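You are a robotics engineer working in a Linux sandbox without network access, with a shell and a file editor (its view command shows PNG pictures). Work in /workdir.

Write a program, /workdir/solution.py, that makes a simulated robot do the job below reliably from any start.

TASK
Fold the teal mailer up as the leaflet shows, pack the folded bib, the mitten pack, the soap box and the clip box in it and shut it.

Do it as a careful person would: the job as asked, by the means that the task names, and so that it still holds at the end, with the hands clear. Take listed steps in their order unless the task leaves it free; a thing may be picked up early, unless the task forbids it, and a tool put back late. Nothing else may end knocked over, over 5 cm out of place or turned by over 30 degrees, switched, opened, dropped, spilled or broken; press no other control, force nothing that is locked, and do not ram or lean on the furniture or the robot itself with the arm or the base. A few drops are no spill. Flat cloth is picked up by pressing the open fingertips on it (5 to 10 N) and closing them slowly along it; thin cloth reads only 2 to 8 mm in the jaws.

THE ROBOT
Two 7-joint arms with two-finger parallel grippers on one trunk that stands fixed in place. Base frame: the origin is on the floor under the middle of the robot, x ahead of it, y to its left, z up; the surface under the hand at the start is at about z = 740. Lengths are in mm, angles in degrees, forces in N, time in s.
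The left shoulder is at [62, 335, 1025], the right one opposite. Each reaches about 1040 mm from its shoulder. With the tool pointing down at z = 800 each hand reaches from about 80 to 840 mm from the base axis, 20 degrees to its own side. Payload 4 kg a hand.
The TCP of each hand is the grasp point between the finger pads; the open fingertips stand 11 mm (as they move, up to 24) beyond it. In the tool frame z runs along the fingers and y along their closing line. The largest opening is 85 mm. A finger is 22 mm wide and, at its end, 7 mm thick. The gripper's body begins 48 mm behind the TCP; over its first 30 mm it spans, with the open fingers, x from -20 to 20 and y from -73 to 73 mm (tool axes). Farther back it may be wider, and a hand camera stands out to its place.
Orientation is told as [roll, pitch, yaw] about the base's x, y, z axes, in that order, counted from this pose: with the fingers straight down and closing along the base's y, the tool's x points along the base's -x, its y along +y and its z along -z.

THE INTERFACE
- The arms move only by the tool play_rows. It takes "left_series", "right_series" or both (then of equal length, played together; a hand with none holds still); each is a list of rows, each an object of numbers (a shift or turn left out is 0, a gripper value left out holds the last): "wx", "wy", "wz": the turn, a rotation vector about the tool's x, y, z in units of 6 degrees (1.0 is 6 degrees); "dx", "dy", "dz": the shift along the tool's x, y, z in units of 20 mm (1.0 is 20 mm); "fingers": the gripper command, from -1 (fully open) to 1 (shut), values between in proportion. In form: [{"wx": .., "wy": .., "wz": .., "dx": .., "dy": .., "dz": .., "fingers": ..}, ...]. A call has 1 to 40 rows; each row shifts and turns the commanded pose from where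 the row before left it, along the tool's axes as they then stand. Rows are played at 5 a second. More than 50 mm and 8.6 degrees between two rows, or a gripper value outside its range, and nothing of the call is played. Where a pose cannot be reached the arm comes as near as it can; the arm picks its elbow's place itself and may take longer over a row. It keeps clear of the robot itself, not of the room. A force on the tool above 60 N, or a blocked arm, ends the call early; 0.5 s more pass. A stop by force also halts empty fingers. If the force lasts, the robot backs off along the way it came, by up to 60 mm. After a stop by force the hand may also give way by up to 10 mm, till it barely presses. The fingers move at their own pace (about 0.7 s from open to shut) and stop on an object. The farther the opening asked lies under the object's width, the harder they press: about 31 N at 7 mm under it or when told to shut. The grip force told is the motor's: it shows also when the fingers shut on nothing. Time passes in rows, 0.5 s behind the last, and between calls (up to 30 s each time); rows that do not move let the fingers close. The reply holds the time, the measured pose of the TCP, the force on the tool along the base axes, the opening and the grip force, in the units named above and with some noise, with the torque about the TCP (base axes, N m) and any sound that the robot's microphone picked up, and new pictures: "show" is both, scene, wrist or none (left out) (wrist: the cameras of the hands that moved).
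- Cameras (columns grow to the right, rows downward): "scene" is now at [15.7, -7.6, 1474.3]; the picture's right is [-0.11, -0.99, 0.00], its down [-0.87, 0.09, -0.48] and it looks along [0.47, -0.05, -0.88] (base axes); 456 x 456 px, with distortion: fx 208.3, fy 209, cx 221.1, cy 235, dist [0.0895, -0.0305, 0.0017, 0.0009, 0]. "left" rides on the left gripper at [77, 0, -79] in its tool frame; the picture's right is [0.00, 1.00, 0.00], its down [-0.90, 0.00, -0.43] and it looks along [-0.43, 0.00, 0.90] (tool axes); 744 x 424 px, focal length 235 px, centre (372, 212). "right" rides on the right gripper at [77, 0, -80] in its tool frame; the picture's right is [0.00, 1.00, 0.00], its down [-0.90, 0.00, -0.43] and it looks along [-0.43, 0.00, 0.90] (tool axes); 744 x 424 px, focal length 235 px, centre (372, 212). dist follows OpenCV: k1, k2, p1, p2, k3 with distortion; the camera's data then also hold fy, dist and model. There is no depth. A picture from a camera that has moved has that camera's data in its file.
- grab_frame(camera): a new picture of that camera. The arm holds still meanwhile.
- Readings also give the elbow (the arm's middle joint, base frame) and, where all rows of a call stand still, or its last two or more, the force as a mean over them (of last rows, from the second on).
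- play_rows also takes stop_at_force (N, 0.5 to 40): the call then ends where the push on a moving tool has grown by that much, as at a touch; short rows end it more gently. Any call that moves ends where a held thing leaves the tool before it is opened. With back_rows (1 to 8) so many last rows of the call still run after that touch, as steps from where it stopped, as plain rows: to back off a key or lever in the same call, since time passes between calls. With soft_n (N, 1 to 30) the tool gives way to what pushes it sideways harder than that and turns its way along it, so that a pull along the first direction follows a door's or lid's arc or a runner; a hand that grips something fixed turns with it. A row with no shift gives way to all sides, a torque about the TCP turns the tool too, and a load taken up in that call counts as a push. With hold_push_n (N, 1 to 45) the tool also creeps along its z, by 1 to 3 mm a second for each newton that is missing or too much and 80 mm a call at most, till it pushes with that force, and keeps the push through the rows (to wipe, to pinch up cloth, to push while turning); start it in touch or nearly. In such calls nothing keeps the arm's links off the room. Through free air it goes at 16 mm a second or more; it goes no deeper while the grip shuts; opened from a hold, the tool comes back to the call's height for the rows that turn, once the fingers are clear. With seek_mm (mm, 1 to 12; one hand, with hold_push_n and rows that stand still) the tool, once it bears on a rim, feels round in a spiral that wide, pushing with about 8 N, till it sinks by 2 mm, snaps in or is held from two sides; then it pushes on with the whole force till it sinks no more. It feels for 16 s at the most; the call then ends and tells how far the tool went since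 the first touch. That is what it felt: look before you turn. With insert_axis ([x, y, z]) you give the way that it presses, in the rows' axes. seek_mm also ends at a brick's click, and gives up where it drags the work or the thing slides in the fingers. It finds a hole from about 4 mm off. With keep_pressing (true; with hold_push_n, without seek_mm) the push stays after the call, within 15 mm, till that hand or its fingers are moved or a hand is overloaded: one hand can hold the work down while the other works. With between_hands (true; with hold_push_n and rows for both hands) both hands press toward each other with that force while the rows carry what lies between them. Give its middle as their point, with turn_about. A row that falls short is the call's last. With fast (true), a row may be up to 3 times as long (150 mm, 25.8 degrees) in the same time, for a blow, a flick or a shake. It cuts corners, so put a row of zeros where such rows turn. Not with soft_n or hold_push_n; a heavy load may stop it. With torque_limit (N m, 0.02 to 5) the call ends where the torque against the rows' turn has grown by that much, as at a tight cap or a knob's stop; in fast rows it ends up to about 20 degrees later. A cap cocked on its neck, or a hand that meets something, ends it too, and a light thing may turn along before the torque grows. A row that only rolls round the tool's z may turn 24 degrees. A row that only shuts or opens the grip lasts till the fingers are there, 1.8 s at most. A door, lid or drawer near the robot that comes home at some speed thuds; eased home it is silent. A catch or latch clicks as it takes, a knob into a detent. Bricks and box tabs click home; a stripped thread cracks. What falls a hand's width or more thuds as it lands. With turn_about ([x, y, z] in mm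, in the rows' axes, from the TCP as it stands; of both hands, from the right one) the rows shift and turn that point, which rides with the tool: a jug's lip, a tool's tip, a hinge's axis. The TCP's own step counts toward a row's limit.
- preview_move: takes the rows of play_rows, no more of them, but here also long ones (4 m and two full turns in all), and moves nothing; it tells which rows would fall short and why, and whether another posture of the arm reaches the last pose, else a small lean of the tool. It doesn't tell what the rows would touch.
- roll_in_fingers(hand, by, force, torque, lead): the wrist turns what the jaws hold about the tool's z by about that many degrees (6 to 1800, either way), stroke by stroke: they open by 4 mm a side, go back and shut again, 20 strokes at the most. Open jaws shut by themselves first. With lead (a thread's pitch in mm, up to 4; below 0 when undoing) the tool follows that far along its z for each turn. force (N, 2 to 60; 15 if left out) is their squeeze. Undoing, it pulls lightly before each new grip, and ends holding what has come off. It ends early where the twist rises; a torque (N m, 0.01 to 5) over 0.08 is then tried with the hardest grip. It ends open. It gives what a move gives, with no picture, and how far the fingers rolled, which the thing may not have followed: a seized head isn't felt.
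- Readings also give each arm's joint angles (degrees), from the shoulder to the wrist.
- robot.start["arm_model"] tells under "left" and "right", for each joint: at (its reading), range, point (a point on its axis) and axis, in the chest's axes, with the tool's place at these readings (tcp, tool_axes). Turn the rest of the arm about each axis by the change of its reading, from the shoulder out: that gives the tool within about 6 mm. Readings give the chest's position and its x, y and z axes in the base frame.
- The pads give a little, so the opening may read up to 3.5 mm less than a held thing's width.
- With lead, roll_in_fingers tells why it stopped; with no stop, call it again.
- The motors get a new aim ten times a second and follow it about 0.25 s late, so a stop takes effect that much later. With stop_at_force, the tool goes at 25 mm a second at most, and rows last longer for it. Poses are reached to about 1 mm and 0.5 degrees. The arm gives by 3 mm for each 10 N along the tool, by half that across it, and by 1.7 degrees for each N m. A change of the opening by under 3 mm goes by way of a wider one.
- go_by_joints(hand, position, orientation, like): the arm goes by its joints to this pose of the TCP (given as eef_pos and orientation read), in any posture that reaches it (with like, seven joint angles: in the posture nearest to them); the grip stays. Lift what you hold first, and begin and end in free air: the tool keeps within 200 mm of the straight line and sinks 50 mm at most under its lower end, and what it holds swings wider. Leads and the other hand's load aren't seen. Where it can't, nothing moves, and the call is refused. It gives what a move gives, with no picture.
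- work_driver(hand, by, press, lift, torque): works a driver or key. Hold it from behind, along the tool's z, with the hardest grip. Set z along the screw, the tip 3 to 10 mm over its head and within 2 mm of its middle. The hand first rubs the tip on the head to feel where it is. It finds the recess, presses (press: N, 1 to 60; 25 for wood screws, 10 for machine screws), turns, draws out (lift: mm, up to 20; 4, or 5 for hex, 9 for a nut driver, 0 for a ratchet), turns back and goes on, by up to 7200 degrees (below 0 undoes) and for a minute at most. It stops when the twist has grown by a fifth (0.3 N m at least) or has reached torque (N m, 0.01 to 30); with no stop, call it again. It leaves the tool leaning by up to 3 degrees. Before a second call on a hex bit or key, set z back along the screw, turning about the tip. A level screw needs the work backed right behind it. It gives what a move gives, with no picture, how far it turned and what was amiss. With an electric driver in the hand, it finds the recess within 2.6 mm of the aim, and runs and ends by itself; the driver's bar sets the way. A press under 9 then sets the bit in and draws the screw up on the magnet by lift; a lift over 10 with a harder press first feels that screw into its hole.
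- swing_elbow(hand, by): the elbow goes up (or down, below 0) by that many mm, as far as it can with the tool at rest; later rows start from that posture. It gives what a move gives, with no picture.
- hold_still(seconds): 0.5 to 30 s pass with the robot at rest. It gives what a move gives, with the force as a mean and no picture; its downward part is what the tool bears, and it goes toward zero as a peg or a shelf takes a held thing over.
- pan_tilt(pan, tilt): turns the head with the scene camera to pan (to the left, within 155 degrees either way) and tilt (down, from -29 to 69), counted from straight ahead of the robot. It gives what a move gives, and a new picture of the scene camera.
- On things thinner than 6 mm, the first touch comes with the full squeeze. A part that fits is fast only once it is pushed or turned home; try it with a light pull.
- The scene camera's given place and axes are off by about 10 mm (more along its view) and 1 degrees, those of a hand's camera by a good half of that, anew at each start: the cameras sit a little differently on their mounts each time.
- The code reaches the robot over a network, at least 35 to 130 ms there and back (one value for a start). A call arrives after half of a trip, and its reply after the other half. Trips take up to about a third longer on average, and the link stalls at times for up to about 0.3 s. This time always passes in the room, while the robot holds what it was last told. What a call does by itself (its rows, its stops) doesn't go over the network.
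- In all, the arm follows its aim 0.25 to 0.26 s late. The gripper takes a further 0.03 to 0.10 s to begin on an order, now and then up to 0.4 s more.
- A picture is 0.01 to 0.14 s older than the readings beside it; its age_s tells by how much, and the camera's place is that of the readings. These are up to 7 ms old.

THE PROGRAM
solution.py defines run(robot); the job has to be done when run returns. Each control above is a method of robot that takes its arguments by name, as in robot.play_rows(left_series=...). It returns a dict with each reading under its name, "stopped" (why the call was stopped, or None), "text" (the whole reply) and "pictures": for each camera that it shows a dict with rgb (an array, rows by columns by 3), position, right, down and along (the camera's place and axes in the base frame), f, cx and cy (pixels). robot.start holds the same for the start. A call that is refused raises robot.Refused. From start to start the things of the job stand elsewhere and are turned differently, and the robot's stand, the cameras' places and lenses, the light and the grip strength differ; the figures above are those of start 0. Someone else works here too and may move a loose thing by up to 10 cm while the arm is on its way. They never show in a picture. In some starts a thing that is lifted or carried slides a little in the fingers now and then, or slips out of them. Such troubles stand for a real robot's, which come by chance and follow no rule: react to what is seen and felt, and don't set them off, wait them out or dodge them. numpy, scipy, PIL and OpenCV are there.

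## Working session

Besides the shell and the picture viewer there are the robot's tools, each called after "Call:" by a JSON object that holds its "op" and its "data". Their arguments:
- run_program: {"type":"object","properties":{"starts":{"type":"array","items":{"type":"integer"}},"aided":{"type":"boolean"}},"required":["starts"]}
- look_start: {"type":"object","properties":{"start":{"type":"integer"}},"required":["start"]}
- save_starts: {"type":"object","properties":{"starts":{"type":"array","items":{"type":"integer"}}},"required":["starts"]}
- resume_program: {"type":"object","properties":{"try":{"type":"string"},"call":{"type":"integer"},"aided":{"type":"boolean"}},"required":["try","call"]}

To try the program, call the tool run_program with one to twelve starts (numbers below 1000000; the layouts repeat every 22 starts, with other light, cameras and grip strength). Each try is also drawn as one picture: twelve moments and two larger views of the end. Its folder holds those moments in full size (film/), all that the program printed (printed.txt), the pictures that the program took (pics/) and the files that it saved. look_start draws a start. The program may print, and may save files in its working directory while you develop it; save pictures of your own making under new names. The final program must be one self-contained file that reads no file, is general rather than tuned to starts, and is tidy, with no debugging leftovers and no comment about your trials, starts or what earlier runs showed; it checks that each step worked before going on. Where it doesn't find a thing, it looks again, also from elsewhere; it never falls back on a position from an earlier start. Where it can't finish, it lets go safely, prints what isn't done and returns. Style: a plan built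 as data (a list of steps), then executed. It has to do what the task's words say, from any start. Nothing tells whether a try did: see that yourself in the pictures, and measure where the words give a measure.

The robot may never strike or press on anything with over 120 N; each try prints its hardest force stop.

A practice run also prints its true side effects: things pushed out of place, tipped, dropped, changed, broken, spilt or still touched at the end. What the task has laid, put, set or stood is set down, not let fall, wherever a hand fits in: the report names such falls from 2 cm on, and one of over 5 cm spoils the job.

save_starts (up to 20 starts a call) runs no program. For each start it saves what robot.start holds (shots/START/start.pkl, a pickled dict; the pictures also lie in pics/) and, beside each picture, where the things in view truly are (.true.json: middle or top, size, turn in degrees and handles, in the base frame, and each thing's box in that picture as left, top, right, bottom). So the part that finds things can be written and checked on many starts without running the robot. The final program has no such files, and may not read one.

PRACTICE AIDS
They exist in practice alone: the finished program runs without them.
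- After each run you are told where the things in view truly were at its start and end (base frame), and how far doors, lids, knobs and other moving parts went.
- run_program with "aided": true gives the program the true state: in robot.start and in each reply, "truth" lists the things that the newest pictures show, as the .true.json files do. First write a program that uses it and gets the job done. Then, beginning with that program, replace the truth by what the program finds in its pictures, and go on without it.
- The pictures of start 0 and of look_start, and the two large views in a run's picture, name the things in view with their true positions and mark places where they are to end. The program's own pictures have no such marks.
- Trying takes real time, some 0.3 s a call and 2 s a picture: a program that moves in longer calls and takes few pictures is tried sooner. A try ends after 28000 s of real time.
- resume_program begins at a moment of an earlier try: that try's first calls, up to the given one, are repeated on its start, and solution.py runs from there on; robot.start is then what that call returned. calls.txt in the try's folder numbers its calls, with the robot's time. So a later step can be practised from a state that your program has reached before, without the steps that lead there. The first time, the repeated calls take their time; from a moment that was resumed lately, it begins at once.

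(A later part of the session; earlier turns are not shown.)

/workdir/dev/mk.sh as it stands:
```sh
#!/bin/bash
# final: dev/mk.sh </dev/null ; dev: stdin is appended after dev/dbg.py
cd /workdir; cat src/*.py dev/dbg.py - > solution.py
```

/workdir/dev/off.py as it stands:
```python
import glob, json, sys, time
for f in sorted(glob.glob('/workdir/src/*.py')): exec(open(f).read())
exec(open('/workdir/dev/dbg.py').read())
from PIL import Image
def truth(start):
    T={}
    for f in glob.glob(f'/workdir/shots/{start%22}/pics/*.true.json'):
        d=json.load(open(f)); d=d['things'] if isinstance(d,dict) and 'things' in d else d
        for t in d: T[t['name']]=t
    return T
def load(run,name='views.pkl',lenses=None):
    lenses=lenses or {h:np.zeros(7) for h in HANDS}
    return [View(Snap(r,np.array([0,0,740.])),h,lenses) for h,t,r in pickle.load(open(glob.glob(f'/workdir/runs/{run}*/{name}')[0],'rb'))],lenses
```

```bash
cd /workdir; tail -n 28 runs/065*/log.txt | cut -c1-130 ; tail -n 28 runs/066*/log.txt | cut -c1-150
```

```text
491 1617s play r tip[ 33.7 -63.6  61.9] F[-0.3  0.5  1.4] w85.4 j7 24 oF[ 1.2 -2.6 20.6] 
492 1619s play r tip[ 33.2 -62.9  50. ] F[ 1.2 -0.3  5.7] w85.6 j7 22 oF[ 1.5 -3.  19.3] 
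493 1623s play r tip[ 31.6 -61.5  83.7] F[ 0.6  0.4 -0.2] w85.2 j7 25 oF[ 0.9 -2.9 20.6] 
494 1624s play r tip[ 32.5 -63.3 201.4] F[0.1 0.2 0. ] w85.2 j7 33 oF[ 1.9 -2.  19.7] 
495 1626s play l tip[163.2   3.5 141.2] F[-0.3  0.5  0.2] w85.0 j7 -92 oF[0.2 0.2 0.6] 
496 1628s play r tip[ 30.3 -62.2 287.2] F[ 0.4  0.4 -0.2] w85.2 j7 38 oF[ 0.1 -0.2 -1. ] 
497 1632s go_b r tip[129.8 110.6 288.3] F[-0.1  0.3 -0.9] w85.2 j7 -30 oF[-0.1 -0.7  0.1] 
   498 FIT True sup 0.72/164 [ 10.7 518.2  -1. ] err[ 1.7 -0.8 -0. ] t0 Fr=90/85 Li=66/91 Tu=90/88 RW=93/95 LW=88/91 (2.1s)
499 1636s play l tip[169.4  -1.3 291.3] F[ 0.6 -0.4  0.1] w85.0 j7 -98 oF[-0.1 -0.  -0.3] 
500 1636s go_b l tip[137.1   0.2 288.5] F[-0.1 -1.1  0.6] w85.0 j7 -102 oF[ 1.1 -0.4 -0.9] 
501 1638s play l tip[106.7   1.4 114.7] F[ 0.4 -0.8  0.5] w85.0 j7 -98 oF[ 0.2 -0.2 -0.3] 
502 1639s play l tip[105.7   1.5  77.7] F[0.1 0.8 1.1] w85.0 j7 -96 oF[-0.2 -0.5  0.8] 
503 1642s play l tip[107.7  -0.2  63.5] F[ 0.8 -0.3  1.7] w85.0 j7 -95 oF[ 0.1 -0.4  0.3] stopped in row 11 (left hand): the force
504 1644s play l tip[107.9   1.   62.6] F[ 1.2 -3.1 20. ] w86.0 j7 -94 oF[-0.5  0.4  0.3] 
505 1654s go_b r tip[170.6  36.7 290.1] F[ 0.2 -0.5 -0.3] w85.2 j7 147 oF[ 1.5 -1.9 20.7] 
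   506 FIT True sup 0.87/146 [ 11.1 516.2  -1.1] err[ 2.1 -2.8 -0.1] t0 Fr=90/85 Li=82/91 Tu=90/88 RW=93/95 LW=88/91 (2.3s)
507 1662s go_b r tip[ 35.1 -44.3 288.4] F[-0.4 -0.5 -0.6] w85.2 j7 49 oF[ 1.  -1.8 19. ] 
508 1663s play r tip[ 32.5 -45.6 177.2] F[-0.4  1.4 -0.2] w85.2 j7 54 oF[ 1.4 -2.3 20.6] 
509 1672s play r tip[ 35.  -59.7  79. ] F[-1.4  0.9  0.4] w85.2 j7 25 oF[ 2.9 -2.3 19. ] 
510 1674s play r tip[ 34.  -62.2  58.8] F[-0.1 -0.  -0.7] w85.2 j7 23 oF[ 1.6 -2.  18.5] 
511 1676s play r tip[ 34.1 -61.6  49.8] F[ 0.2 -0.3  7.9] w85.5 j7 21 oF[ 2.1 -2.2 19.2] 
512 1679s play r tip[ 33.7 -60.4  79.3] F[0.1 0.1 0. ] w85.5 j7 25 oF[ 2.4 -2.2 18.4] 
513 1681s play r tip[ 37.2 -59.  199.9] F[ 0.6 -0.1 -0.8] w85.5 j7 34 oF[ 3.3 -2.  19.4] 
514 1683s play l tip[168.3   1.1 142.1] F[ 0.1 -0.5  0.1] w84.7 j7 -92 oF[ 0.5  0.  -0.2] 
515 1684s play r tip[ 34.6 -60.  291.1] F[-0.2  0.8 -0.3] w85.5 j7 39 oF[ 0.5  0.8 -0.5] 
516 1688s go_b r tip[130.2 110.1 288.2] F[-0.2  0.3  0. ] w85.5 j7 -29 oF[ 0.1 -0.2  0.9] 
   517 FIT True sup 0.72/166 [ 12.2 517.9  -1.5] err[ 2.2 -0.1 -0.5] t0 Fr=90/85 Li=67/91 Tu=90/88 RW=93/95 LW=88/91 (2.5s)
TROUBLE the lid stands ajar
225 872s play l tip[227.3 114.  286.4] F[ 0.   0.4 -0.3] w0.0 j7 84 oF[-0.   0.6  0.4] 
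226 874s play l tip[227.6 115.  286. ] F[0.1 0.7 0. ] w85.2 j7 84 oF[-0.2 -0.3 -0.1] 
227 878s go_b l tip[170.2  36.8 290.1] F[-0.2  0.2 -0.2] w85.2 j7 148 oF[-0.4 -0.   0.8] 
   228 FIT True sup 0.96/512 [  3.7 517.6  -1. ] err[-0.3  1.6 -0. ] t1 Fr=89/88 Ba=89/89 RFE=90/88 RBE=91/88 RO=43/41 LFE=91/89 LBE=88 LO=43 (3.0s)
229 882s play l tip[167.7  36.4 290.3] F[ 0.5 -0.6  0.4] w49.9 j7 148 oF[ 0.8 -0.7  0.7] 
230 884s go_b l tip[255.4   0.2 289.4] F[0.2 0.2 0.3] w49.9 j7 157 oF[-0.3 -0.7  1.1] 
231 892s play l tip[87.  -0.3 18.5] F[-2.  -0.2  1. ] w36.5 j7 130 oF[-1.7 -0.1 -0.9] 
232 896s play l tip[95.2 -1.1 11.3] F[-2.7 -0.3  0. ] w22.1 j7 130 oF[-2.2  0.1  0.9] 
   233 PEEK  LI=84.2 LO=89.0 LT=82.9 LBE=89.5 LFE=89.5 RFE=88.1 Fr=88.5 RBE=87.5 [  3. 515.  -1.]
234 898s play l tip[ 99.1  -0.5 129.8] F[ 0.2  0.1 -0.4] w30.5 j7 134 oF[-0.3  0.4  0.5] 
   235 PEEK open RFE=88.1 LW=0.1 LI=43.3 Fr=88.5 RBE=87.4 LT=55.4 LFE=88.9 [  4. 516.  -1.]
236 900s play l tip[ 98.3  -1.2 288.6] F[-0.4 -0.2 -0.5] w30.5 j7 139 oF[ 0.5 -0.5  1. ] 
237 902s play l tip[ 99.2  -0.1 288.6] F[-0.6 -1.2 -1.1] w85.0 j7 139 oF[-0.9  0.2  0.8] 
238 904s go_b l tip[136.9   0.2 288.6] F[-0.3 -0.1 -0.1] w85.0 j7 158 oF[0.2 0.1 0.1] 
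239 913s play l tip[85.9 -0.2 19.1] F[ 0.8 -0.7 -0.5] w40.0 j7 132 oF[-0.3  0.1  0.4] 
240 914s play l tip[91.1  0.7 14.6] F[0.2 0.1 0.9] w27.4 j7 133 oF[-0.2 -0.4 -0.4] 
241 918s play l tip[99.5  0.7 13.4] F[ 2.5  0.4 -2.5] w10.8 j7 133 oF[ 1.  -0.8  1.5] 
242 919s play l tip[100.    0.9  13.4] F[ 1.7  1.2 -2.8] w9.2 j7 133 oF[1.  0.  2.3] 
243 920s play l tip[99.7  1.  13.4] F[ 2.6  0.2 -2.9] w9.2 j7 133 oF[ 3.1 -1.6  3.2] 
244 922s play l tip[99.5  0.4 10.4] F[ 3.1 -0.4  1.9] w9.2 j7 133 oF[ 2.8 -0.3 -0.6] 
245 926s play l tip[99.   0.5 86.3] F[-0.4  0.2  0.2] w0.0 j7 136 oF[-0.3  0.1  1.6] 
246 927s play l tip[98.7  0.6 74.6] F[ 0.1 -1.1  0.2] w0.0 j7 136 oF[-0.5 -0.5  1.2] 
247 930s play l tip[98.6  0.4 65.9] F[ 1.2 -0.1  3.2] w0.0 j7 135 oF[ 0.5  0.9 -0.1] heard: click, click | stopped in row 12 (left hand): the force on
248 932s play l tip[100.    0.1 129.7] F[-0.5  0.4 -0.8] w0.0 j7 137 oF[-0.2 -0.3 -0.2] 
249 933s play l tip[100.5   0.4 287. ] F[-0.7 -0.2 -0.1] w0.0 j7 142 oF[-1.5 -0.9 -0.8] 
250 935s play l tip[100.2  -0.2 288.2] F[-0.7 -0.6 -0.2] w85.2 j7 142 oF[-0.4 -0.2  0.4] 
251 936s go_b l tip[170.3  36.7 290.8] F[ 0.4  0.4 -0.4] w85.2 j7 148 oF[0.3 1.1 0.7] 
   253 PEEK  RFE=88.0 Fr=89.0 RBE=87.3 Ba=86.5 LFE=89.5 [  4. 517.  -1.]
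```

```bash
cd /workdir; wc -l src/*.py; ls dev; ls runs | tail -20; cat dev/go.sh; cat dev/replay.py; cat dev/l.sh
```

```text
  129 src/a_model.py
  269 src/b_hands.py
  325 src/c_vision.py
  141 src/d_paths.py
  674 src/e_steps.py
   48 src/f_plan.py
 1586 total
dbg.py
exp.sh
exp2.py
geo.py
go.sh
goods_eval.py
ikt.py
kin.py
l.sh
lib.py
mk.sh
model.py
off.py
ortho.py
paths.py
replay.py
seq.py
sub.py
t1.py
t2.py
t3.py
vis0.py
x.npy
058_start0
058_start12
058_start13
058_start14
058_start15
058_start16
058_start17
058_start19
058_start2
058_start20
058_start8
058_start9
059_start2
060_start13
061_start2
062_start13
063_start2
064_start13
065_start2
066_start13
#!/bin/bash
# dev/go.sh [LAST] | dev/go.sh RUN STEP [LAST]  (prints the call to resume from)
cd /workdir
if [ $# -le 1 ]; then echo "def run(robot): dev_run(robot, ${1:-None})" | dev/mk.sh
else d=$(ls -d runs/$1* | head -1); f=$(printf "%s/s%02d.pkl" $d $2)
python - <<P | dev/mk.sh
import base64,zlib
print("def run(robot):\n    import base64,zlib\n    open('in.pkl','wb').write(zlib.decompress(base64.b64decode(%r)))\n    dev_run(robot, ${3:-None}, 'in.pkl')" % base64.b64encode(zlib.compress(open("$f",'rb').read())))
P
echo $d; grep "^STEP $2 " $d/log.txt; fi
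python -c "
import runpy; runpy.run_path('solution.py')"
exec(open('/workdir/dev/off.py').read())
def loadv(run, n):
    d=pickle.load(open(glob.glob(f'/workdir/runs/{run}*/v{n:03d}.pkl')[0],'rb'))
    job=Job.__new__(Job); job.card=Card(); job.place=d['place']; job.angles=d['angles']; job.locked=d['locked']; job.lenses=d['lenses']; job.goods=d['goods']
    v=View(Snap(d['reading'],d['origin']),d['hand'],d['lenses'])
    T={t['name']:t for t in d['reading'].get('truth',[])}
    true={ab(k[12:]):t['now'] for k,t in T.items() if 'now' in t}
    return job,v,T,true
def show(job,true): return ' '.join(f"{short(n)}={job.angles.get(n,0):.0f}"+(f"/{true[n]:.0f}" if n in true else '') for n in PANELS if (n in job.angles and n not in job.locked) or (n in true and abs(true[n]-job.angles.get(n,0))>4))
def overlay(job,v,name,angles=None,place=None,scale=2):
    im=np.clip(v.rgb*190,0,255).astype(np.uint8); im[v.hidden]=im[v.hidden]*0.7
    im=cv2.resize(im,None,fx=scale,fy=scale,interpolation=cv2.INTER_CUBIC)
    _,px,n=job.card.borders(v,job.place if place is None else place,angles or job.angles)
    d=job.card._drop(v,px,n,np.array([-0.7,0,0.7])).max(1)
    for p,dd in zip(px,d): cv2.circle(im,tuple(np.round((p+0.5)*scale-0.5).astype(int)),1,(255,255,0) if dd>0.04 else (255,0,0),-1)
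    Image.fromarray(im).save(name)
#!/bin/bash
# dev/l.sh RUN [N]: summary of a log + last N lines
f=$(ls -d /workdir/runs/$1* | head -1)/log.txt
grep -E "STEP|FIT|GOOD|TROUBLE|RES|stopped.*(blocked|above|over)|heard" $f | grep -v "as much as was" | cut -c1-${W:-170}
[ -n "$2" ] && { echo ...; tail -n $2 $f | cut -c1-${W:-170}; }
date +%H:%M
```

```bash
cd /workdir; cat src/a_model.py src/b_hands.py
```

```text
"""Folds a roll-end mailer, packs four things into it and shuts it.

Lengths are in mm and angles in degrees. The table frame has u to the robot's right, v ahead of it and z up
from the table top. A place is (u, v, angle) in that frame. The mailer's own frame lies in the middle of its
base, with v toward the lid. Moves on the mailer are written for the right hand and mirrored for the left.
"""
import re
from collections import namedtuple
from itertools import product

import cv2
import numpy as np
from scipy.ndimage import gaussian_filter, map_coordinates, minimum_filter
from scipy.optimize import least_squares, minimize
from scipy.spatial.transform import Rotation


class Trouble(Exception):
    """A step has not come out as it should."""


# ---------------------------------------------------------------- geometry

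def rotation(axis, angle):
    x, y, z = np.asarray(axis, float) / np.linalg.norm(axis)
    cross = np.array([[0, -z, y], [z, 0, -x], [-y, x, 0]])
    return np.eye(3) + sin(angle) * cross + (1 - cos(angle)) * cross @ cross


def sin(angle):
    return np.sin(np.radians(angle))


def cos(angle):
    return np.cos(np.radians(angle))


def wrap(angle, period=360):
    return (angle + period / 2) % period - period / 2


def ramp(x, xs, ys):
    return float(np.interp(x, xs, ys))


def sweep(first, last, step):
    return np.linspace(first, last, int(np.ceil(abs(last - first) / step)) + 1)


def laid(place, points):
    """Points of a thing's own frame, in the table frame."""
    return np.asarray(points, float) @ rotation((0, 0, 1), place[2]).T + [place[0], place[1], 0]


def seen_from(place, points):
    """Points of the table frame, in a thing's own frame."""
    return (np.asarray(points, float) - [place[0], place[1], 0]) @ rotation((0, 0, 1), place[2])


def grid(us, vs, z):
    return np.stack(np.broadcast_arrays(us[None, :], vs[:, None], float(z)), -1)


# ---------------------------------------------------------------- the mailer and the goods

CARD = 2.7
Panel = namedtuple('Panel', 'parent hinge axis outline')


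def blank_panels():
    """The panels of the flat blank, parents first; outlines run counter-clockwise."""
    def whole(half):
        return half + [(-u, v) for u, v in half[::-1]]

    panels = {
        'base': (None, (0, 0), (1, 0), whole([(103.5, -60.5), (103.5, 60.5)])),
        'front': ('base', (0, -60.5), (-1, 0), whole([(100.7, -123), (100.7, -60.5)])),
        'back': ('base', (0, 60.5), (1, 0), whole([(100.7, 60.5), (100.7, 124)])),
        'lid': ('back', (0, 124), (1, 0), whole([(92.4, 124), (92.4, 241.3)])),
        'tuck': ('lid', (0, 241.3), (1, 0), whole([(87.3, 241.3), (87.3, 276), (85.6, 284.4), (80.9, 291.6),
                                                   (73.7, 296.3), (65.3, 298)])),
    }
    for side, sign in (('right', 1), ('left', -1)):
        for name, parent, outline in (
                ('front ear', 'front', [(100.7, -121), (131.5, -119), (156.1, -105.5), (156.1, -67.5),
                                        (152.5, -63.5), (100.7, -63.5)]),
                ('back ear', 'back', [(100.7, 63.5), (152.5, 63.5), (156.1, 67.5), (156.1, 106.3),
                                      (131.5, 119.7), (100.7, 122)]),
                ('outer', 'base', [(103.5, -61.7), (166.7, -61.7), (166.7, 61.7), (103.5, 61.7)]),
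                ('top', side + ' outer', [(166.7, -57.3), (173.7, -57.3), (173.7, 57.3), (166.7, 57.3)]),
                ('inner', side + ' top', [(173.7, -57), (233.8, -54.3), (233.8, 54.3), (173.7, 57)]),
                ('wing', 'lid', [(92.4, 127), (100, 127.5), (110, 132), (120, 139), (130, 149.5), (138, 161),
                                 (145.8, 177), (145.8, 215.5), (92.4, 234)])):
            panels[f'{side} {name}'] = (parent, (sign * outline[0][0], 0), (0, -sign),
                                        [(sign * u, v) for u, v in outline[::sign]])
    return {name: Panel(parent, np.r_[hinge, CARD / 2], np.r_[axis, 0], np.array(outline, float))
            for name, (parent, hinge, axis, outline) in panels.items()}


PANELS = blank_panels()


def folded(angles):
    """Turn and shift that take each panel from the flat blank to where these crease angles put it."""
    poses = {}
    for name, panel in PANELS.items():
        turn, shift = poses.get(panel.parent, (np.eye(3), np.zeros(3)))
        bend = rotation(panel.axis, angles.get(name, 0))
        poses[name] = (turn @ bend, shift + turn @ (panel.hinge - bend @ panel.hinge))
    return poses


def on_card(name, angles, point):
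    """Where a point of the flat blank lies once it is folded."""
    turn, shift = folded(angles)[name]
    return turn @ np.asarray(point, float) + shift


# Colours are log(red / green) and log(blue / green) under white light.
Good = namedtuple('Good', 'length width height colour banded')
GOODS = {
    'folded bib': Good(76, 44, 17, (0.14, -0.57), True),
    'mitten pack': Good(70, 42, 17, (0.3, 0.09), True),
    'soap box': Good(64, 40, 18, (0.0, 0.0), False),
    'clip box': Good(66, 36, 17, (-0.21, 0.21), False),
}
BAND_COLOUR = (0.22, -0.35)


# ---------------------------------------------------------------- the arms

HANDS = ('left', 'right')
TOOL_AT_REST = np.diag([-1.0, 1.0, -1.0])
TABLE_AXES = rotation((0, 0, 1), -90)
MIRROR = np.diag([-1.0, 1.0, 1.0])
WRIST = 309
LONGEST_REACH = 712

# A waypoint: the middle between the fingertips, the tool's axes, the opening, and mm to a row. None keeps a value.
To = namedtuple('To', 'tip turn width pace', defaults=(None, None, None, 30))
WAIT = To()


def other(hand):
    return HANDS[hand == 'left']


def finger_reach(width):
    """How far the fingertips stand beyond the TCP at this opening."""
    return np.sqrt(57.5 ** 2 - (37 - (85.4 - width) / 2) ** 2) - 33


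def lean(toward, tilt, camera):
    """Tool axes: fingers down with the camera toward one bearing, then the hand leant toward another."""
    x = np.array([cos(camera), sin(camera), 0])
    upright = np.column_stack([x, np.cross([0, 0, -1], x), [0, 0, -1]])
    return rotation((-sin(toward), cos(toward), 0), tilt) @ upright


def upright(camera):
    return lean(0, 0, camera)


class Arm:
    """Kinematics of one arm, used to pick its postures."""
    EASY = np.array([10, 45, -30, 80, 20, 70, 0.0])

    def __init__(self, model, chest):
        self.at, self.range = np.array(model['at']), np.array(model['range'])
        self.points, self.axes = np.array(model['point']) + chest, np.array(model['axis'])
        self.shoulder, self.tcp = self.points[1], np.array(model['tcp']) + chest
        self.turn = Rotation.from_matrix(np.array(model['tool_axes']).T).as_matrix()

    def _miss(self, joints, position, turn):
        """The tool's error at these joint angles, and its Jacobian."""
        bend, shift, points, axes = np.eye(3), np.zeros(3), [], []
        for point, axis, angle in zip(self.points, self.axes, joints - self.at):
            points.append(bend @ point + shift)
            axes.append(bend @ axis)
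            step = rotation(axis, angle)
            bend, shift = bend @ step, shift + bend @ (point - step @ point)
        tcp = bend @ self.tcp + shift
        error = np.r_[(position - tcp) / 300, Rotation.from_matrix(turn @ (bend @ self.turn).T).as_rotvec()]
        return error, np.vstack([np.cross(axes, tcp - np.array(points)).T / 300, np.array(axes).T])

    def posture(self, position, turn):
        """Joint angles for a pose, and how awkward they are (over 100: the pose is out of reach)."""
        found = []
        for roll in (0, -120, 120):
            joints = np.r_[self.EASY[:6], roll]
            for _ in range(60):
                error, jacobian = self._miss(joints, position, turn)
                if abs(error).max() < 1e-4:
                    break
                step = jacobian.T @ np.linalg.solve(jacobian @ jacobian.T + 1e-3 * np.eye(6), error)
                step *= min(1, 0.3 / max(abs(step).max(), 1e-9))
                joints = np.clip(joints + np.degrees(step), *self.range.T)
            cost = 1e4 * np.linalg.norm(error) + max(0, abs(joints[6]) - 160) + 0.05 * abs(joints[2] + 30)
            found.append((joints, cost))
        return min(found, key=lambda pair: pair[1])


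class Body:
    """The robot, told and read in the table frame."""

    def __init__(self, robot):
        self.robot, self.reading = robot, robot.start
        self.origin = np.array([0, 0, 740.0])
        chest = np.array(self.reading['chest position'])
        self.arms = {hand: Arm(self.reading['arm_model'][hand], chest) for hand in HANDS}
        self.aim = {hand: self.measured(hand) for hand in HANDS}
        self.opening = {hand: 85.0 for hand in HANDS}

    def call(self, control, **arguments):
        try:
            self.reading = {**self.reading, 'stopped': None, **getattr(self.robot, control)(**arguments)}
        except self.robot.Refused as refusal:
            raise Trouble(f'{control} was refused: {refusal}') from None
        return self.reading

    def measured(self, hand):
        """The TCP's position and the tool's axes in the base frame."""
        turn = Rotation.from_euler('xyz', self.reading[hand + '_orientation'], degrees=True).as_matrix()
        return np.array(self.reading[hand + '_eef_pos'], float), turn @ TOOL_AT_REST

    def width(self, hand):
        return max(0.0, self.reading[hand + '_width'])

    def force(self, hand):
        return np.array(self.reading[hand + '_wrist_force']) @ TABLE_AXES

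    def pose(self, hand):
        """The fingertips' middle and the tool's axes."""
        position, turn = self.measured(hand)
        tip = position + turn[:, 2] * finger_reach(self.width(hand))
        return (tip - self.origin) @ TABLE_AXES, TABLE_AXES.T @ turn

    def _tcp(self, tip, turn, width):
        turn = TABLE_AXES @ turn
        return self.origin + TABLE_AXES @ tip - turn[:, 2] * finger_reach(width), turn

    def _stations(self, hand, way):
        """One TCP pose and opening for each row along the waypoints."""
        position, turn = self.aim[hand]
        width = self.opening[hand]
        tip = (position + turn[:, 2] * finger_reach(width) - self.origin) @ TABLE_AXES
        turn, stations = TABLE_AXES.T @ turn, []
        for to in way:
            shift = np.zeros(3) if to.tip is None else np.asarray(to.tip, float) - tip
            swing = np.zeros(3) if to.turn is None else Rotation.from_matrix(turn.T @ to.turn).as_rotvec()
            spread = 0 if to.width is None else to.width - width
            count = int(np.ceil(max(1, np.linalg.norm(shift) / to.pace - 1e-6,
                                    np.degrees(np.linalg.norm(swing)) / 8, abs(spread) / 25)))
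            for _ in range(count):
                tip, width = tip + shift / count, width + spread / count
                turn = turn @ Rotation.from_rotvec(swing / count).as_matrix()
                stations.append((*self._tcp(tip, turn, width), width))
        return stations

    def _rows(self, hand, stations):
        (position, turn), width, rows = self.aim[hand], self.opening[hand], []
        for next_position, next_turn, next_width in stations:
            shift = (next_position - position) @ turn / 20
            swing = Rotation.from_matrix(turn.T @ next_turn).as_rotvec(degrees=True) / 6
            rows.append(dict(zip(('dx', 'dy', 'dz', 'wx', 'wy', 'wz'), map(float, np.r_[shift, swing]))))
            if abs(next_width - width) > 1e-6:
                rows[-1]['fingers'] = float(np.clip(1 - 2 * next_width / 85, -1, 1))
            position, turn, width = next_position, next_turn, next_width
        return rows

    def go(self, hand, way, **options):
        """Moves a hand along waypoints. Tells whether a stop_at_force ended the move."""
        stations = self._stations(hand, way)
        while stations:
            batch = stations[:40]
            reply = self.call('play_rows', **{hand + '_series': self._rows(hand, batch)}, **options)
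            stop = re.search(r'stopped in row (\d+)', reply['text']) if reply['stopped'] else None
            done = min(int(stop.group(1)), len(batch)) if stop else len(batch)
            self.aim[hand], self.opening[hand] = batch[done - 1][:2], batch[done - 1][2]
            if stop:
                position, turn = self.measured(hand)
                done = np.argmin([np.linalg.norm(p - position) + 150 * np.linalg.norm(t - turn)
                                  for p, t, _ in batch[:done]])
            stations = stations[done:]
            if reply['stopped'] or 'hold_push_n' in options:
                self.aim[hand] = self.measured(hand)
            if reply['stopped'] and 'as much as was asked' in reply['text']:
                return True
            if reply['stopped'] and 'left the tool' not in reply['text']:
                raise Trouble(f'the {hand} hand was stopped: {reply["stopped"]}')
            if 'out of reach' in reply['text']:
                miss = np.linalg.norm(self.measured(hand)[0] - self.aim[hand][0])
                self.aim[hand] = self.measured(hand)
                if miss > 8:
                    raise Trouble(f'the {hand} hand cannot reach where it should go')
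        if np.linalg.norm(self.measured(hand)[0] - self.aim[hand][0]) > 2 + np.linalg.norm(self.force(hand)) / 1.2:
            self.aim[hand] = self.measured(hand)
        return False

    def posture(self, hand, tip, turn, width):
        return self.arms[hand].posture(*self._tcp(np.asarray(tip, float), turn, width))

    def reaches(self, hand, tips, turn, width):
        """Whether the hand can go through these points with its axes kept, and some play to spare."""
        rolls = []
        for tip in tips[::-1]:
            position, axes = self._tcp(np.asarray(tip, float), turn, width)
            if np.linalg.norm(position - WRIST * axes[:, 2] - self.arms[hand].shoulder) > LONGEST_REACH:
                return False
            joints, cost = self.arms[hand].posture(position, axes)
            rolls.append(joints[6])
            if cost > 10 or np.ptp(rolls) > 120:
                return False
        return True

    def glide(self, hand, tip, turn):
        """Waypoints of a straight move that rolls the wrist the way round that its range allows."""
        (start, axes), arm = self.pose(hand), self.arms[hand]
        roll = self.posture(hand, tip, turn, self.opening[hand])[0][6] - self.reading[hand + '_joint angles'][6]
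        roll *= arm.axes[6] @ arm.turn[:, 2]
        swing = Rotation.from_matrix(axes.T @ turn @ rotation((0, 0, 1), -roll)).as_rotvec()
        return [To(start + share * (tip - start),
                   axes @ Rotation.from_rotvec(share * swing).as_matrix() @ rotation((0, 0, 1), share * roll), pace=20)
                for share in (0.25, 0.5, 0.75, 1)]

    def jump(self, hand, tip, turn):
        """Goes through free air by the joints, into the posture that suits the pose."""
        joints, _ = self.posture(hand, tip, turn, self.opening[hand])
        position, turn = self._tcp(np.asarray(tip, float), turn, self.opening[hand])
        orientation = Rotation.from_matrix(turn @ TOOL_AT_REST).as_euler('xyz', degrees=True)
        self.call('go_by_joints', hand=hand, position=position.tolist(), orientation=orientation.tolist(),
                  like=joints.tolist())
        self.aim[hand] = self.measured(hand)
        if self.reading['stopped']:
            raise Trouble(f'the {hand} hand was stopped: {self.reading["stopped"]}')

    def dwell(self, seconds):
        for _ in range(int(np.ceil(seconds / 30))):
            self.call('hold_still', seconds=seconds / np.ceil(seconds / 30))


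class Tool:
    """One hand at work in the frame of a thing, mirrored or not."""

    def __init__(self, body, hand, place=(0, 0, 0), mirrored=False):
        self.body, self.hand, self.place = body, hand, np.array(place, float)
        self.flip = MIRROR if mirrored else np.eye(3)
        self.axes = rotation((0, 0, 1), place[2]) @ self.flip
        self.unflip = np.diag([1.0, -1.0 if mirrored else 1.0, 1.0])

    def put(self, to):
        """A waypoint in the table frame."""
        return to._replace(tip=None if to.tip is None else laid(self.place, self.flip @ np.asarray(to.tip, float)),
                           turn=None if to.turn is None else self.axes @ to.turn @ self.unflip)

    @property
    def tip(self):
        return self.flip @ seen_from(self.place, self.body.pose(self.hand)[0])

    @property
    def width(self):
        return self.body.width(self.hand)

    @property
    def force(self):
        return self.body.force(self.hand) @ self.axes

    def go(self, *way, **options):
        return self.body.go(self.hand, [self.put(to) for to in way], **options)

    def rise(self, height):
        if self.tip[2] < height - 2:
            self.go(To([*self.tip[:2], height]))

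    def fly(self, to, height):
        """Rises to a safe height and crosses to above a waypoint, taking on its axes and opening."""
        self.rise(height)
        if to.width is not None and abs(to.width - self.body.opening[self.hand]) > 1:
            self.go(To(width=to.width))
        above = self.put(to._replace(tip=[*to.tip[:2], max(height, to.tip[2])]))
        self.body.jump(self.hand, above.tip, above.turn)

    def touch(self, tip, force):
        """Creeps toward a point till the push has grown by this force; tells whether it has."""
        return self.go(To(tip, pace=2), stop_at_force=force)

    def press(self, force, *way, keep=False):
        """Presses straight down with this force, while it moves along the waypoints."""
        down = self.body.pose(self.hand)[1].T @ [0, 0, -1.0]
        self.go(*(way or [WAIT] * 6), hold_push_n=force, insert_axis=down.tolist(), keep_pressing=keep)

    def grip(self, width=0):
        """Shuts the fingers on a thing of about this width; gives the width that they find."""
        self.go(To(width=width))
        self.body.call('play_rows', **{self.hand + '_series': [{'fingers': 1.0}, {'dx': 0.0}, {'dx': 0.0}]})
        return self.width
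```

```bash
cd /workdir; cat src/c_vision.py
```

```text
# ---------------------------------------------------------------- seeing

def gripper_parts(width):
    """Corner points of convex pieces that cover a hand, from its fingertips' middle along the tool's axes."""
    gap, reach = width / 2, finger_reach(width)
    ring = [(cos(a), sin(a)) for a in range(0, 360, 45)]
    parts = [[(r * c, r * s, -reach - back) for back, r in ((48, 46), (150, 54), (340, 58)) for c, s in ring],
             [(x, y, -reach - back) for x in (-58, 102) for y in (-26, 26) for back in (68, 150)]]
    for side in (1, -1):
        for half, profile in ((12, [(gap, 0), (gap + 8, 0), (gap + 9, -38), (gap, -38)]),
                              (15, [(gap + 7, -8), (gap + 33, -48), (gap + 33, -58), (gap, -52)]),
                              (21, [(gap, -40), (gap + 33, -48), (73, -95), (37, -reach - 88), (5, -reach - 78)])):
            parts.append([(x, side * y, z) for x in (-half, half) for y, z in profile])
    return [np.array(part, float) for part in parts]


class View:
    """A picture from a hand's camera. A lens holds that camera's errors: shift, turn and focal length."""

    def __init__(self, body, hand, lenses):
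        picture = body.call('grab_frame', camera=hand)['pictures'][hand]
        self.hand, self.lenses = hand, lenses
        self.position = (np.array(picture['position']) - body.origin) @ TABLE_AXES
        axes = np.column_stack([picture[key] for key in ('right', 'down', 'along')])
        self.axes = Rotation.from_matrix(TABLE_AXES.T @ axes).as_matrix()
        self.focal, self.centre = picture['f'], np.array([picture['cx'], picture['cy']]) - 0.5
        rgb = np.asarray(picture['rgb'], np.float32)
        self.hidden = self._hands_in_view(body, rgb.shape[:2])
        self.rgb = rgb / self._table_colour(rgb)
        red, green, blue = np.moveaxis(gaussian_filter(self.rgb, (0.6, 0.6, 0)), -1, 0)
        self.teal = (green + blue) / 2 - red
        self.is_teal = (self.teal > 0.17 * (green + blue) + 0.015) & (abs(green - blue) < 0.3 * green)

    def _table_colour(self, rgb):
        pixels = rgb[::4, ::4][~self.hidden[::4, ::4]]
        pale = pixels[np.ptp(pixels, axis=1) < 0.3 * pixels.max(1)]
        return np.median(pale[pale.sum(1) >= np.percentile(pale.sum(1), 60)], axis=0)

    def _hands_in_view(self, body, shape):
        mask = np.zeros(shape, np.uint8)
        for hand in HANDS:
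            tip, turn = body.pose(hand)
            for part in gripper_parts(body.width(hand))[2 if hand == self.hand else 0:]:
                points = tip + part @ turn.T
                if ((points - self.position) @ self.axes[:, 2]).max() > 20:
                    pixels = np.clip(self.project(points), -3e4, 3e4).astype(np.int32)
                    cv2.fillConvexPoly(mask, cv2.convexHull(pixels), 1)
        return cv2.dilate(mask, np.ones((15, 15), np.uint8)) > 0

    def camera(self, lens=None):
        lens = self.lenses[self.hand] if lens is None else lens
        return (self.position + self.axes @ lens[:3],
                self.axes @ Rotation.from_rotvec(lens[3:6], degrees=True).as_matrix(),
                self.focal * (1 + lens[6] / 100))

    def project(self, points, lens=None):
        position, axes, focal = self.camera(lens)
        local = (points - position) @ axes
        return self.centre + focal * local[..., :2] / np.maximum(local[..., 2:], 4)

    def rays(self, pixels):
        position, axes, focal = self.camera()
        return position, np.c_[(pixels - self.centre) / focal, np.ones(len(pixels))] @ axes.T

    def sample(self, image, pixels, outside=0.0, order=1):
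        return map_coordinates(image, [pixels[..., 1], pixels[..., 0]], output=np.float32, order=order, cval=outside)

    def shows(self, pixels):
        return self.sample(self.hidden, pixels, outside=1, order=0) == 0

    def from_above(self, points):
        """The colours at a grid of points, and where they are seen."""
        pixels = self.project(points).astype(np.float32)
        return cv2.remap(self.rgb.astype(np.float32), pixels, None, cv2.INTER_LINEAR), self.shows(pixels)


class Card:
    """The mailer as the cameras see it: slabs with teal faces and folds, and brown cut edges."""

    def __init__(self):
        self.planes, self.brown, rims = {}, {}, []
        for index, (name, panel) in enumerate(PANELS.items()):
            creases = [p for p in PANELS.values() if p.parent == name] + [panel] * bool(panel.parent)
            planes, brown = [(0, 0, 1, CARD), (0, 0, -1, 0)], [False, False]
            for start, end in zip(panel.outline, np.roll(panel.outline, -1, axis=0)):
                length = np.linalg.norm(end - start)
                along = (end - start) / length
                planes.append((along[1], -along[0], 0, along[1] * start[0] - along[0] * start[1]))
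                brown.append(not any(abs((np.array([start, end]) - p.hinge[:2]) @ p.axis[1::-1]).max() < 0.1
                                     for p in creases))
                count = int(np.ceil(length / 4))
                rims += [(index, *(start + along * length * (k + 0.5) / count), z, *along, 0)
                         for k in range(count) for z in (0, CARD)]
            self.planes[name], self.brown[name] = np.array(planes, float), np.array(brown)
        rims = np.array(rims)
        self.panel, self.points, self.tangents = rims[:, 0].astype(int), rims[:, 1:4], rims[:, 4:]

    def rim(self, place, angles, chosen, ahead=0):
        """Chosen points on the panels' rims, in the table frame."""
        turns, shifts = map(np.array, zip(*folded(angles).values()))
        panel, flat = self.panel[chosen], self.points[chosen] + ahead * self.tangents[chosen]
        return laid(place, np.einsum('nij,nj->ni', turns[panel], flat) + shifts[panel])

    def hit(self, place, angles, start, rays):
        """How deep each ray first meets the card, and whether it is teal there."""
        start, rays = seen_from(place, start), rays @ rotation((0, 0, 1), place[2])
        depth, teal = np.full(len(rays), np.inf), np.zeros(len(rays), bool)
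        for name, (turn, shift) in folded(angles).items():
            normals = self.planes[name][:, :3] @ turn.T
            rate = rays @ normals.T + 1e-12
            cross = (self.planes[name][:, 3] - normals @ (start - shift)) / rate
            entries = np.where(rate < 0, cross, -np.inf)
            entry = entries.max(1)
            nearer = (entry < np.where(rate > 0, cross, np.inf).min(1)) & (entry > 0) & (entry < depth)
            depth[nearer], teal[nearer] = entry[nearer], ~self.brown[name][entries[nearer].argmax(1)]
        return depth, teal

    def borders(self, view, place, angles, names=PANELS):
        """The rim points at which the view should show teal ending: their indices, pixels and outward normals."""
        chosen = np.flatnonzero(np.isin(self.panel, [list(PANELS).index(name) for name in names]))
        points = self.rim(place, angles, chosen)
        pixels = view.project(points)
        along = view.project(self.rim(place, angles, chosen, ahead=1)) - pixels
        scale = np.linalg.norm(along, axis=1)
        position, axes, focal = view.camera()
        depth = (points - position) @ axes[:, 2]
        keep = view.shows(pixels) & (depth > 30) & (scale * depth / focal > 0.3)
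        chosen, pixels, depth = chosen[keep], pixels[keep], depth[keep]
        normals = along[keep, ::-1] * [1, -1] / scale[keep, None]
        (near_a, teal_a), (near_b, teal_b) = (self.hit(place, angles, *view.rays(pixels + side * normals))
                                              for side in (-0.5, 0.5))
        keep = (teal_a != teal_b) & (abs(np.minimum(near_a, near_b) - depth) < 6)
        return chosen[keep], pixels[keep], (normals * np.where(teal_a, 1, -1)[:, None])[keep]

    @staticmethod
    def _drop(view, pixels, normals, offsets):
        """How much the teal falls off outward, at these offsets along the normals."""
        line = pixels[:, None] + normals[:, None] * offsets[None, :, None]
        inner, outer = line - normals[:, None], line + normals[:, None]
        return (view.sample(view.teal, inner) - view.sample(view.teal, outer)) * view.shows(inner) * view.shows(outer)

    def _match(self, view, place, angles, reach):
        chosen, pixels, normals = self.borders(view, place, angles)
        offsets = np.arange(-reach - 1, reach + 1.01, 0.25)
        drop = self._drop(view, pixels, normals, offsets)
        best = (drop * (1 - 0.5 * (offsets / (reach + 1)) ** 2)).argmax(1)
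        peak = drop[np.arange(len(best)), best]
        weights = np.clip(drop - 0.6 * peak[:, None], 1e-9, None) * (abs(offsets - offsets[best, None]) < 2)
        offset = weights @ offsets / weights.sum(1)
        good = (peak > 0.035) & (abs(offset) < reach)
        return chosen[good], (pixels + normals * offset[:, None])[good], normals[good]

    def support(self, views, place, angles, names=PANELS):
        """For each border point that the views should show, from 0 to 1 how clearly they do."""
        drops = [self._drop(view, *self.borders(view, place, angles, names)[1:], np.array([-0.7, 0, 0.7])).max(1)
                 for view in views]
        return np.clip(np.concatenate(drops) / 0.07, 0, 1)

    def scan(self, views, place, angles, name, low, high):
        """The angle of one crease, between two bounds, that suits the views best; near its guess if none does."""
        names = [name]
        for child, panel in PANELS.items():
            if panel.parent in names:
                names.append(child)
        trials = sweep(low, high, 1.5 if len(names) == 1 else 0.7)
        scores = [(self.support(views, place, {**angles, name: a}, names) - 0.3).sum() for a in trials]
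        return float(trials[np.argmax(gaussian_filter(scores, 0.7) - 0.1 * abs(trials - angles[name]))])

    def fit(self, views, place, angles, free=(), lenses=None, reaches=(6, 3, 2)):
        """Refines the place and the free crease angles; with lenses, the cameras' errors as well."""
        hands = sorted({view.hand for view in views}) if lenses else []
        start = np.r_[place, [angles.get(name, 0) for name in free], np.zeros(7 * len(hands))]
        spread = np.r_[30, 30, 10, [3] * len(free), [4, 4, 5, 0.6, 0.6, 0.6, 0.5] * len(hands)]

        def unpack(x):
            return (x[:3], {**angles, **dict(zip(free, x[3:]))},
                    dict(zip(hands, x[3 + len(free):].reshape(-1, 7))))

        def misses(x, scale):
            """Pixel misses, with the large ones played down, and the pull toward the starting values."""
            place, angles, lens = unpack(x)
            pixels = np.concatenate([
                ((view.project(self.rim(place, angles, chosen), lens.get(view.hand)) - found) * normals).sum(1)
                for view, (chosen, found, normals) in zip(views, matches)])
            return np.r_[np.sign(pixels) * scale * np.sqrt(np.log1p((pixels / scale) ** 2)), 0.3 * (x - start) / spread]

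        x = np.concatenate([start[:3 + len(free)]] + [lenses[hand] for hand in hands])
        for reach in reaches:
            matches = [self._match(view, *unpack(x)[:2], reach) for view in views]
            x = least_squares(misses, x, args=(reach / 4,), x_scale=spread, max_nfev=12).x
            if lenses:
                lenses.update(unpack(x)[2])
        return unpack(x)[:2]

    def search(self, views, guess, angles, shift, swing):
        """The rough place, within a shift and a swing of the guess, at which the card covers the teal in view."""
        floor = grid(np.arange(-290, 291, 20.0), np.arange(-190, 391, 20.0), 0).reshape(-1, 3)
        probes = []
        for view in views:
            start = view.camera()[0]
            rays = laid(guess, floor) - start
            depth, _ = self.hit(guess, angles, start, rays)
            covered = np.isfinite(depth)
            near = cv2.dilate(covered.reshape(30, 30).astype(np.uint8), np.ones((5, 5), np.uint8)).ravel() > 0
            points = seen_from(guess, start + rays * np.where(covered, depth, 1)[:, None])
            vote = gaussian_filter(np.where(view.hidden, 0, 2.0 * view.is_teal - 1), 2)
            probes.append((view, vote, points[near], np.where(covered, 1.0, -1.0)[near]))
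        best = np.array(guess, float)
        for step, turn in ((16, 8), (4, 2)):
            shifts = grid(sweep(-shift, shift, step), sweep(-shift, shift, step), 0).reshape(-1, 3)
            trials = []
            for angle in best[2] + sweep(-swing, swing, turn):
                scores = sum(view.sample(vote, view.project(laid((*best[:2], angle), points) + shifts[:, None]))
                             @ signs for view, vote, points, signs in probes)
                trials.append((scores.max(), *(best[:2] + shifts[scores.argmax(), :2]), angle))
            best, shift, swing = np.array(max(trials)[1:]), step, turn
        return np.r_[best[:2], wrap(best[2])]


def teal_middle(views):
    """The middle of the largest patch of teal on the table, or None."""
    points = grid(np.arange(-700, 700, 5.0), np.arange(150, 1000, 5.0), CARD)
    votes = 0
    for view in views:
        pixels = view.project(points)
        votes = votes + (2 * view.sample(view.is_teal, pixels, order=0) - 1) * view.shows(pixels)
    count, labels, stats, _ = cv2.connectedComponentsWithStats((votes > 0).astype(np.uint8))
    if count < 2 or stats[1:, cv2.CC_STAT_AREA].max() * 25 < 30000:
        return None
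    return points[labels == 1 + stats[1:, cv2.CC_STAT_AREA].argmax()].mean(0)


def table_edge(views, place):
    """The table's near edge by the mailer, as a place on it whose v points into the table, or None."""
    best = (0, None)
    for angle in np.arange(-50, 50.1, 1.0):
        depths = np.arange(-330, 0, 2.0)
        points = laid((*place[:2], angle), grid(np.arange(-330, 331, 10.0), depths, 0))
        rises, counts = 0, 0
        for view in views:
            rgb, seen = view.from_above(points)
            seen &= view.sample(view.is_teal, view.project(points), order=0) == 0
            light = np.log(rgb.mean(-1) + 0.03)
            usable = seen[4:] & seen[:-4] & (rgb[4:].min(-1) > 0.6)
            rises = rises + (np.clip(light[4:] - light[:-4], -0.1, 0.35) * usable).sum(1)
            counts = counts + seen[4:].sum(1)
        scores = gaussian_filter(rises / (counts + 20), 1.5)
        if scores.max() > best[0]:
            best = (scores.max(), np.r_[laid((*place[:2], angle), [0, depths[2 + scores.argmax()], 0])[:2], angle])
    return best[1] if best[0] > 0.06 else None


def likeness(rgb, good, pitch):
    """Two maps: how much each colour stands out as the top of this good, and how well it tells it from others."""
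    logs = np.log(gaussian_filter(rgb, (0.7, 0.7, 0)) + 0.02)
    tint = logs[..., ::2] - logs[..., 1:2]

    def near(colour):
        return np.exp(-((tint - colour) ** 2).sum(-1) / (2 * (0.06 + 0.15 * np.linalg.norm(colour)) ** 2))

    light = logs.max(-1)
    if not any(good.colour):
        blue = gaussian_filter(tint[..., 1] - tint[..., 0], 2 / pitch)
        printed = np.clip((blue - minimum_filter(blue, int(24 / pitch))) / 0.06, 0, 1) * (abs(blue) < 0.25)
        return 3 * np.maximum(light, -0.7), gaussian_filter(printed, 3 / pitch) * np.clip(2 + 2.5 * light, 0, 1)
    own = near(good.colour)
    body = np.maximum(own, near(BAND_COLOUR)) if good.banded else own
    return body * np.clip(1.3 + light, 0, 1.3), own


def good_score(maps, good, trials):
    """How well the top of a good fits maps from likeness() at trial places, given in the maps' own mm."""
    stands_out, own, seen, pitch = maps
    half = np.array([good.length, good.width]) / 2
    turns = np.stack([[cos(trials[:, 2]), sin(trials[:, 2])], [-sin(trials[:, 2]), cos(trials[:, 2])]])

    def at(image, points):
        cells = (np.einsum('pi,ijn->npj', points, turns) + trials[:, None, :2]) / pitch
        return map_coordinates(image, [cells[..., 1], cells[..., 0]], output=np.float32, order=1, mode='nearest')

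    spread, gap, steps, visible = np.linspace(-0.85, 0.85, 9), 1 + 1.2 * pitch, [], 1
    for normal in np.array([(1, 0), (-1, 0), (0, 1), (0, -1)]):
        side = (normal + spread[:, None] * normal[::-1]) * half
        steps.append(np.tanh(at(stands_out, side - gap * normal) - at(stands_out, side + gap * normal)).mean(1))
        visible = visible * at(seen, side + gap * normal).min(1)
    us, vs = ((0.7, 0.85), (0.2, 0.7)) if good.banded else ((0.2, 0.55), (0.2, 0.45))
    inside = np.array([(a * u, b * v) for u, v, a, b in product(us, vs, (-1, 1), (-1, 1))]) * half
    return (np.mean(steps, axis=0) + np.min(steps, axis=0)) / 2 * at(own, inside).mean(1) * visible


def find_good(views, name, middle, reach, floor=0.0):
    """The best place of a good within reach (u, v) of a middle, and a score of how well it fits."""
    good, best = GOODS[name], (None, 0)
    pitch = 1.0 if max(reach) < 150 else 2.0
    corner = np.asarray(middle[:2], float) - reach - 50
    us, vs = (np.arange(0, 2 * side + 100, pitch) for side in reach)
    for view in views:
        rgb, seen = view.from_above(grid(corner[0] + us, corner[1] + vs, floor + good.height))
        maps = (*likeness(rgb, good, pitch), seen.astype(np.float32), pitch)
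        mark = gaussian_filter(maps[1] * seen, 14 / pitch)
        peaks = np.argwhere((mark == cv2.dilate(mark, np.ones((15, 15)))) & seen & (mark > 0.2 * mark.max()))
        for row, column in sorted(peaks, key=lambda cell: -mark[tuple(cell)])[:4 if any(good.colour) else 16]:
            offsets = sweep(-18, 18, 3)
            trials = np.stack(np.meshgrid(us[column] + offsets, vs[row] + offsets, np.arange(0, 180, 7.5)),
                              -1).reshape(-1, 3)
            start = trials[good_score(maps, good, trials).argmax()]
            tuned = minimize(lambda x: -good_score(maps, good, x[None])[0], start, method='Nelder-Mead',
                             options=dict(initial_simplex=start + 2 * np.eye(4, 3), xatol=0.1, maxfev=80))
            place = tuned.x + [*corner, 0]
            if -tuned.fun > best[1] and (abs(place[:2] - middle[:2]) <= reach).all():
                best = (place, -tuned.fun)
    return best


def bare_table(views, points):
    """Which points of a grid on the table top any view shows as bare table."""
    bare = False
    for view in views:
        rgb, seen = view.from_above(points)
        light = gaussian_filter(np.log(rgb.mean(-1) + 0.03), 0.7)
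        bare = bare | (seen & (rgb.min(-1) > 0.65) & (np.ptp(rgb, axis=-1) < 0.12)
                       & (np.hypot(*np.gradient(light)) < 0.04))
    return bare
```

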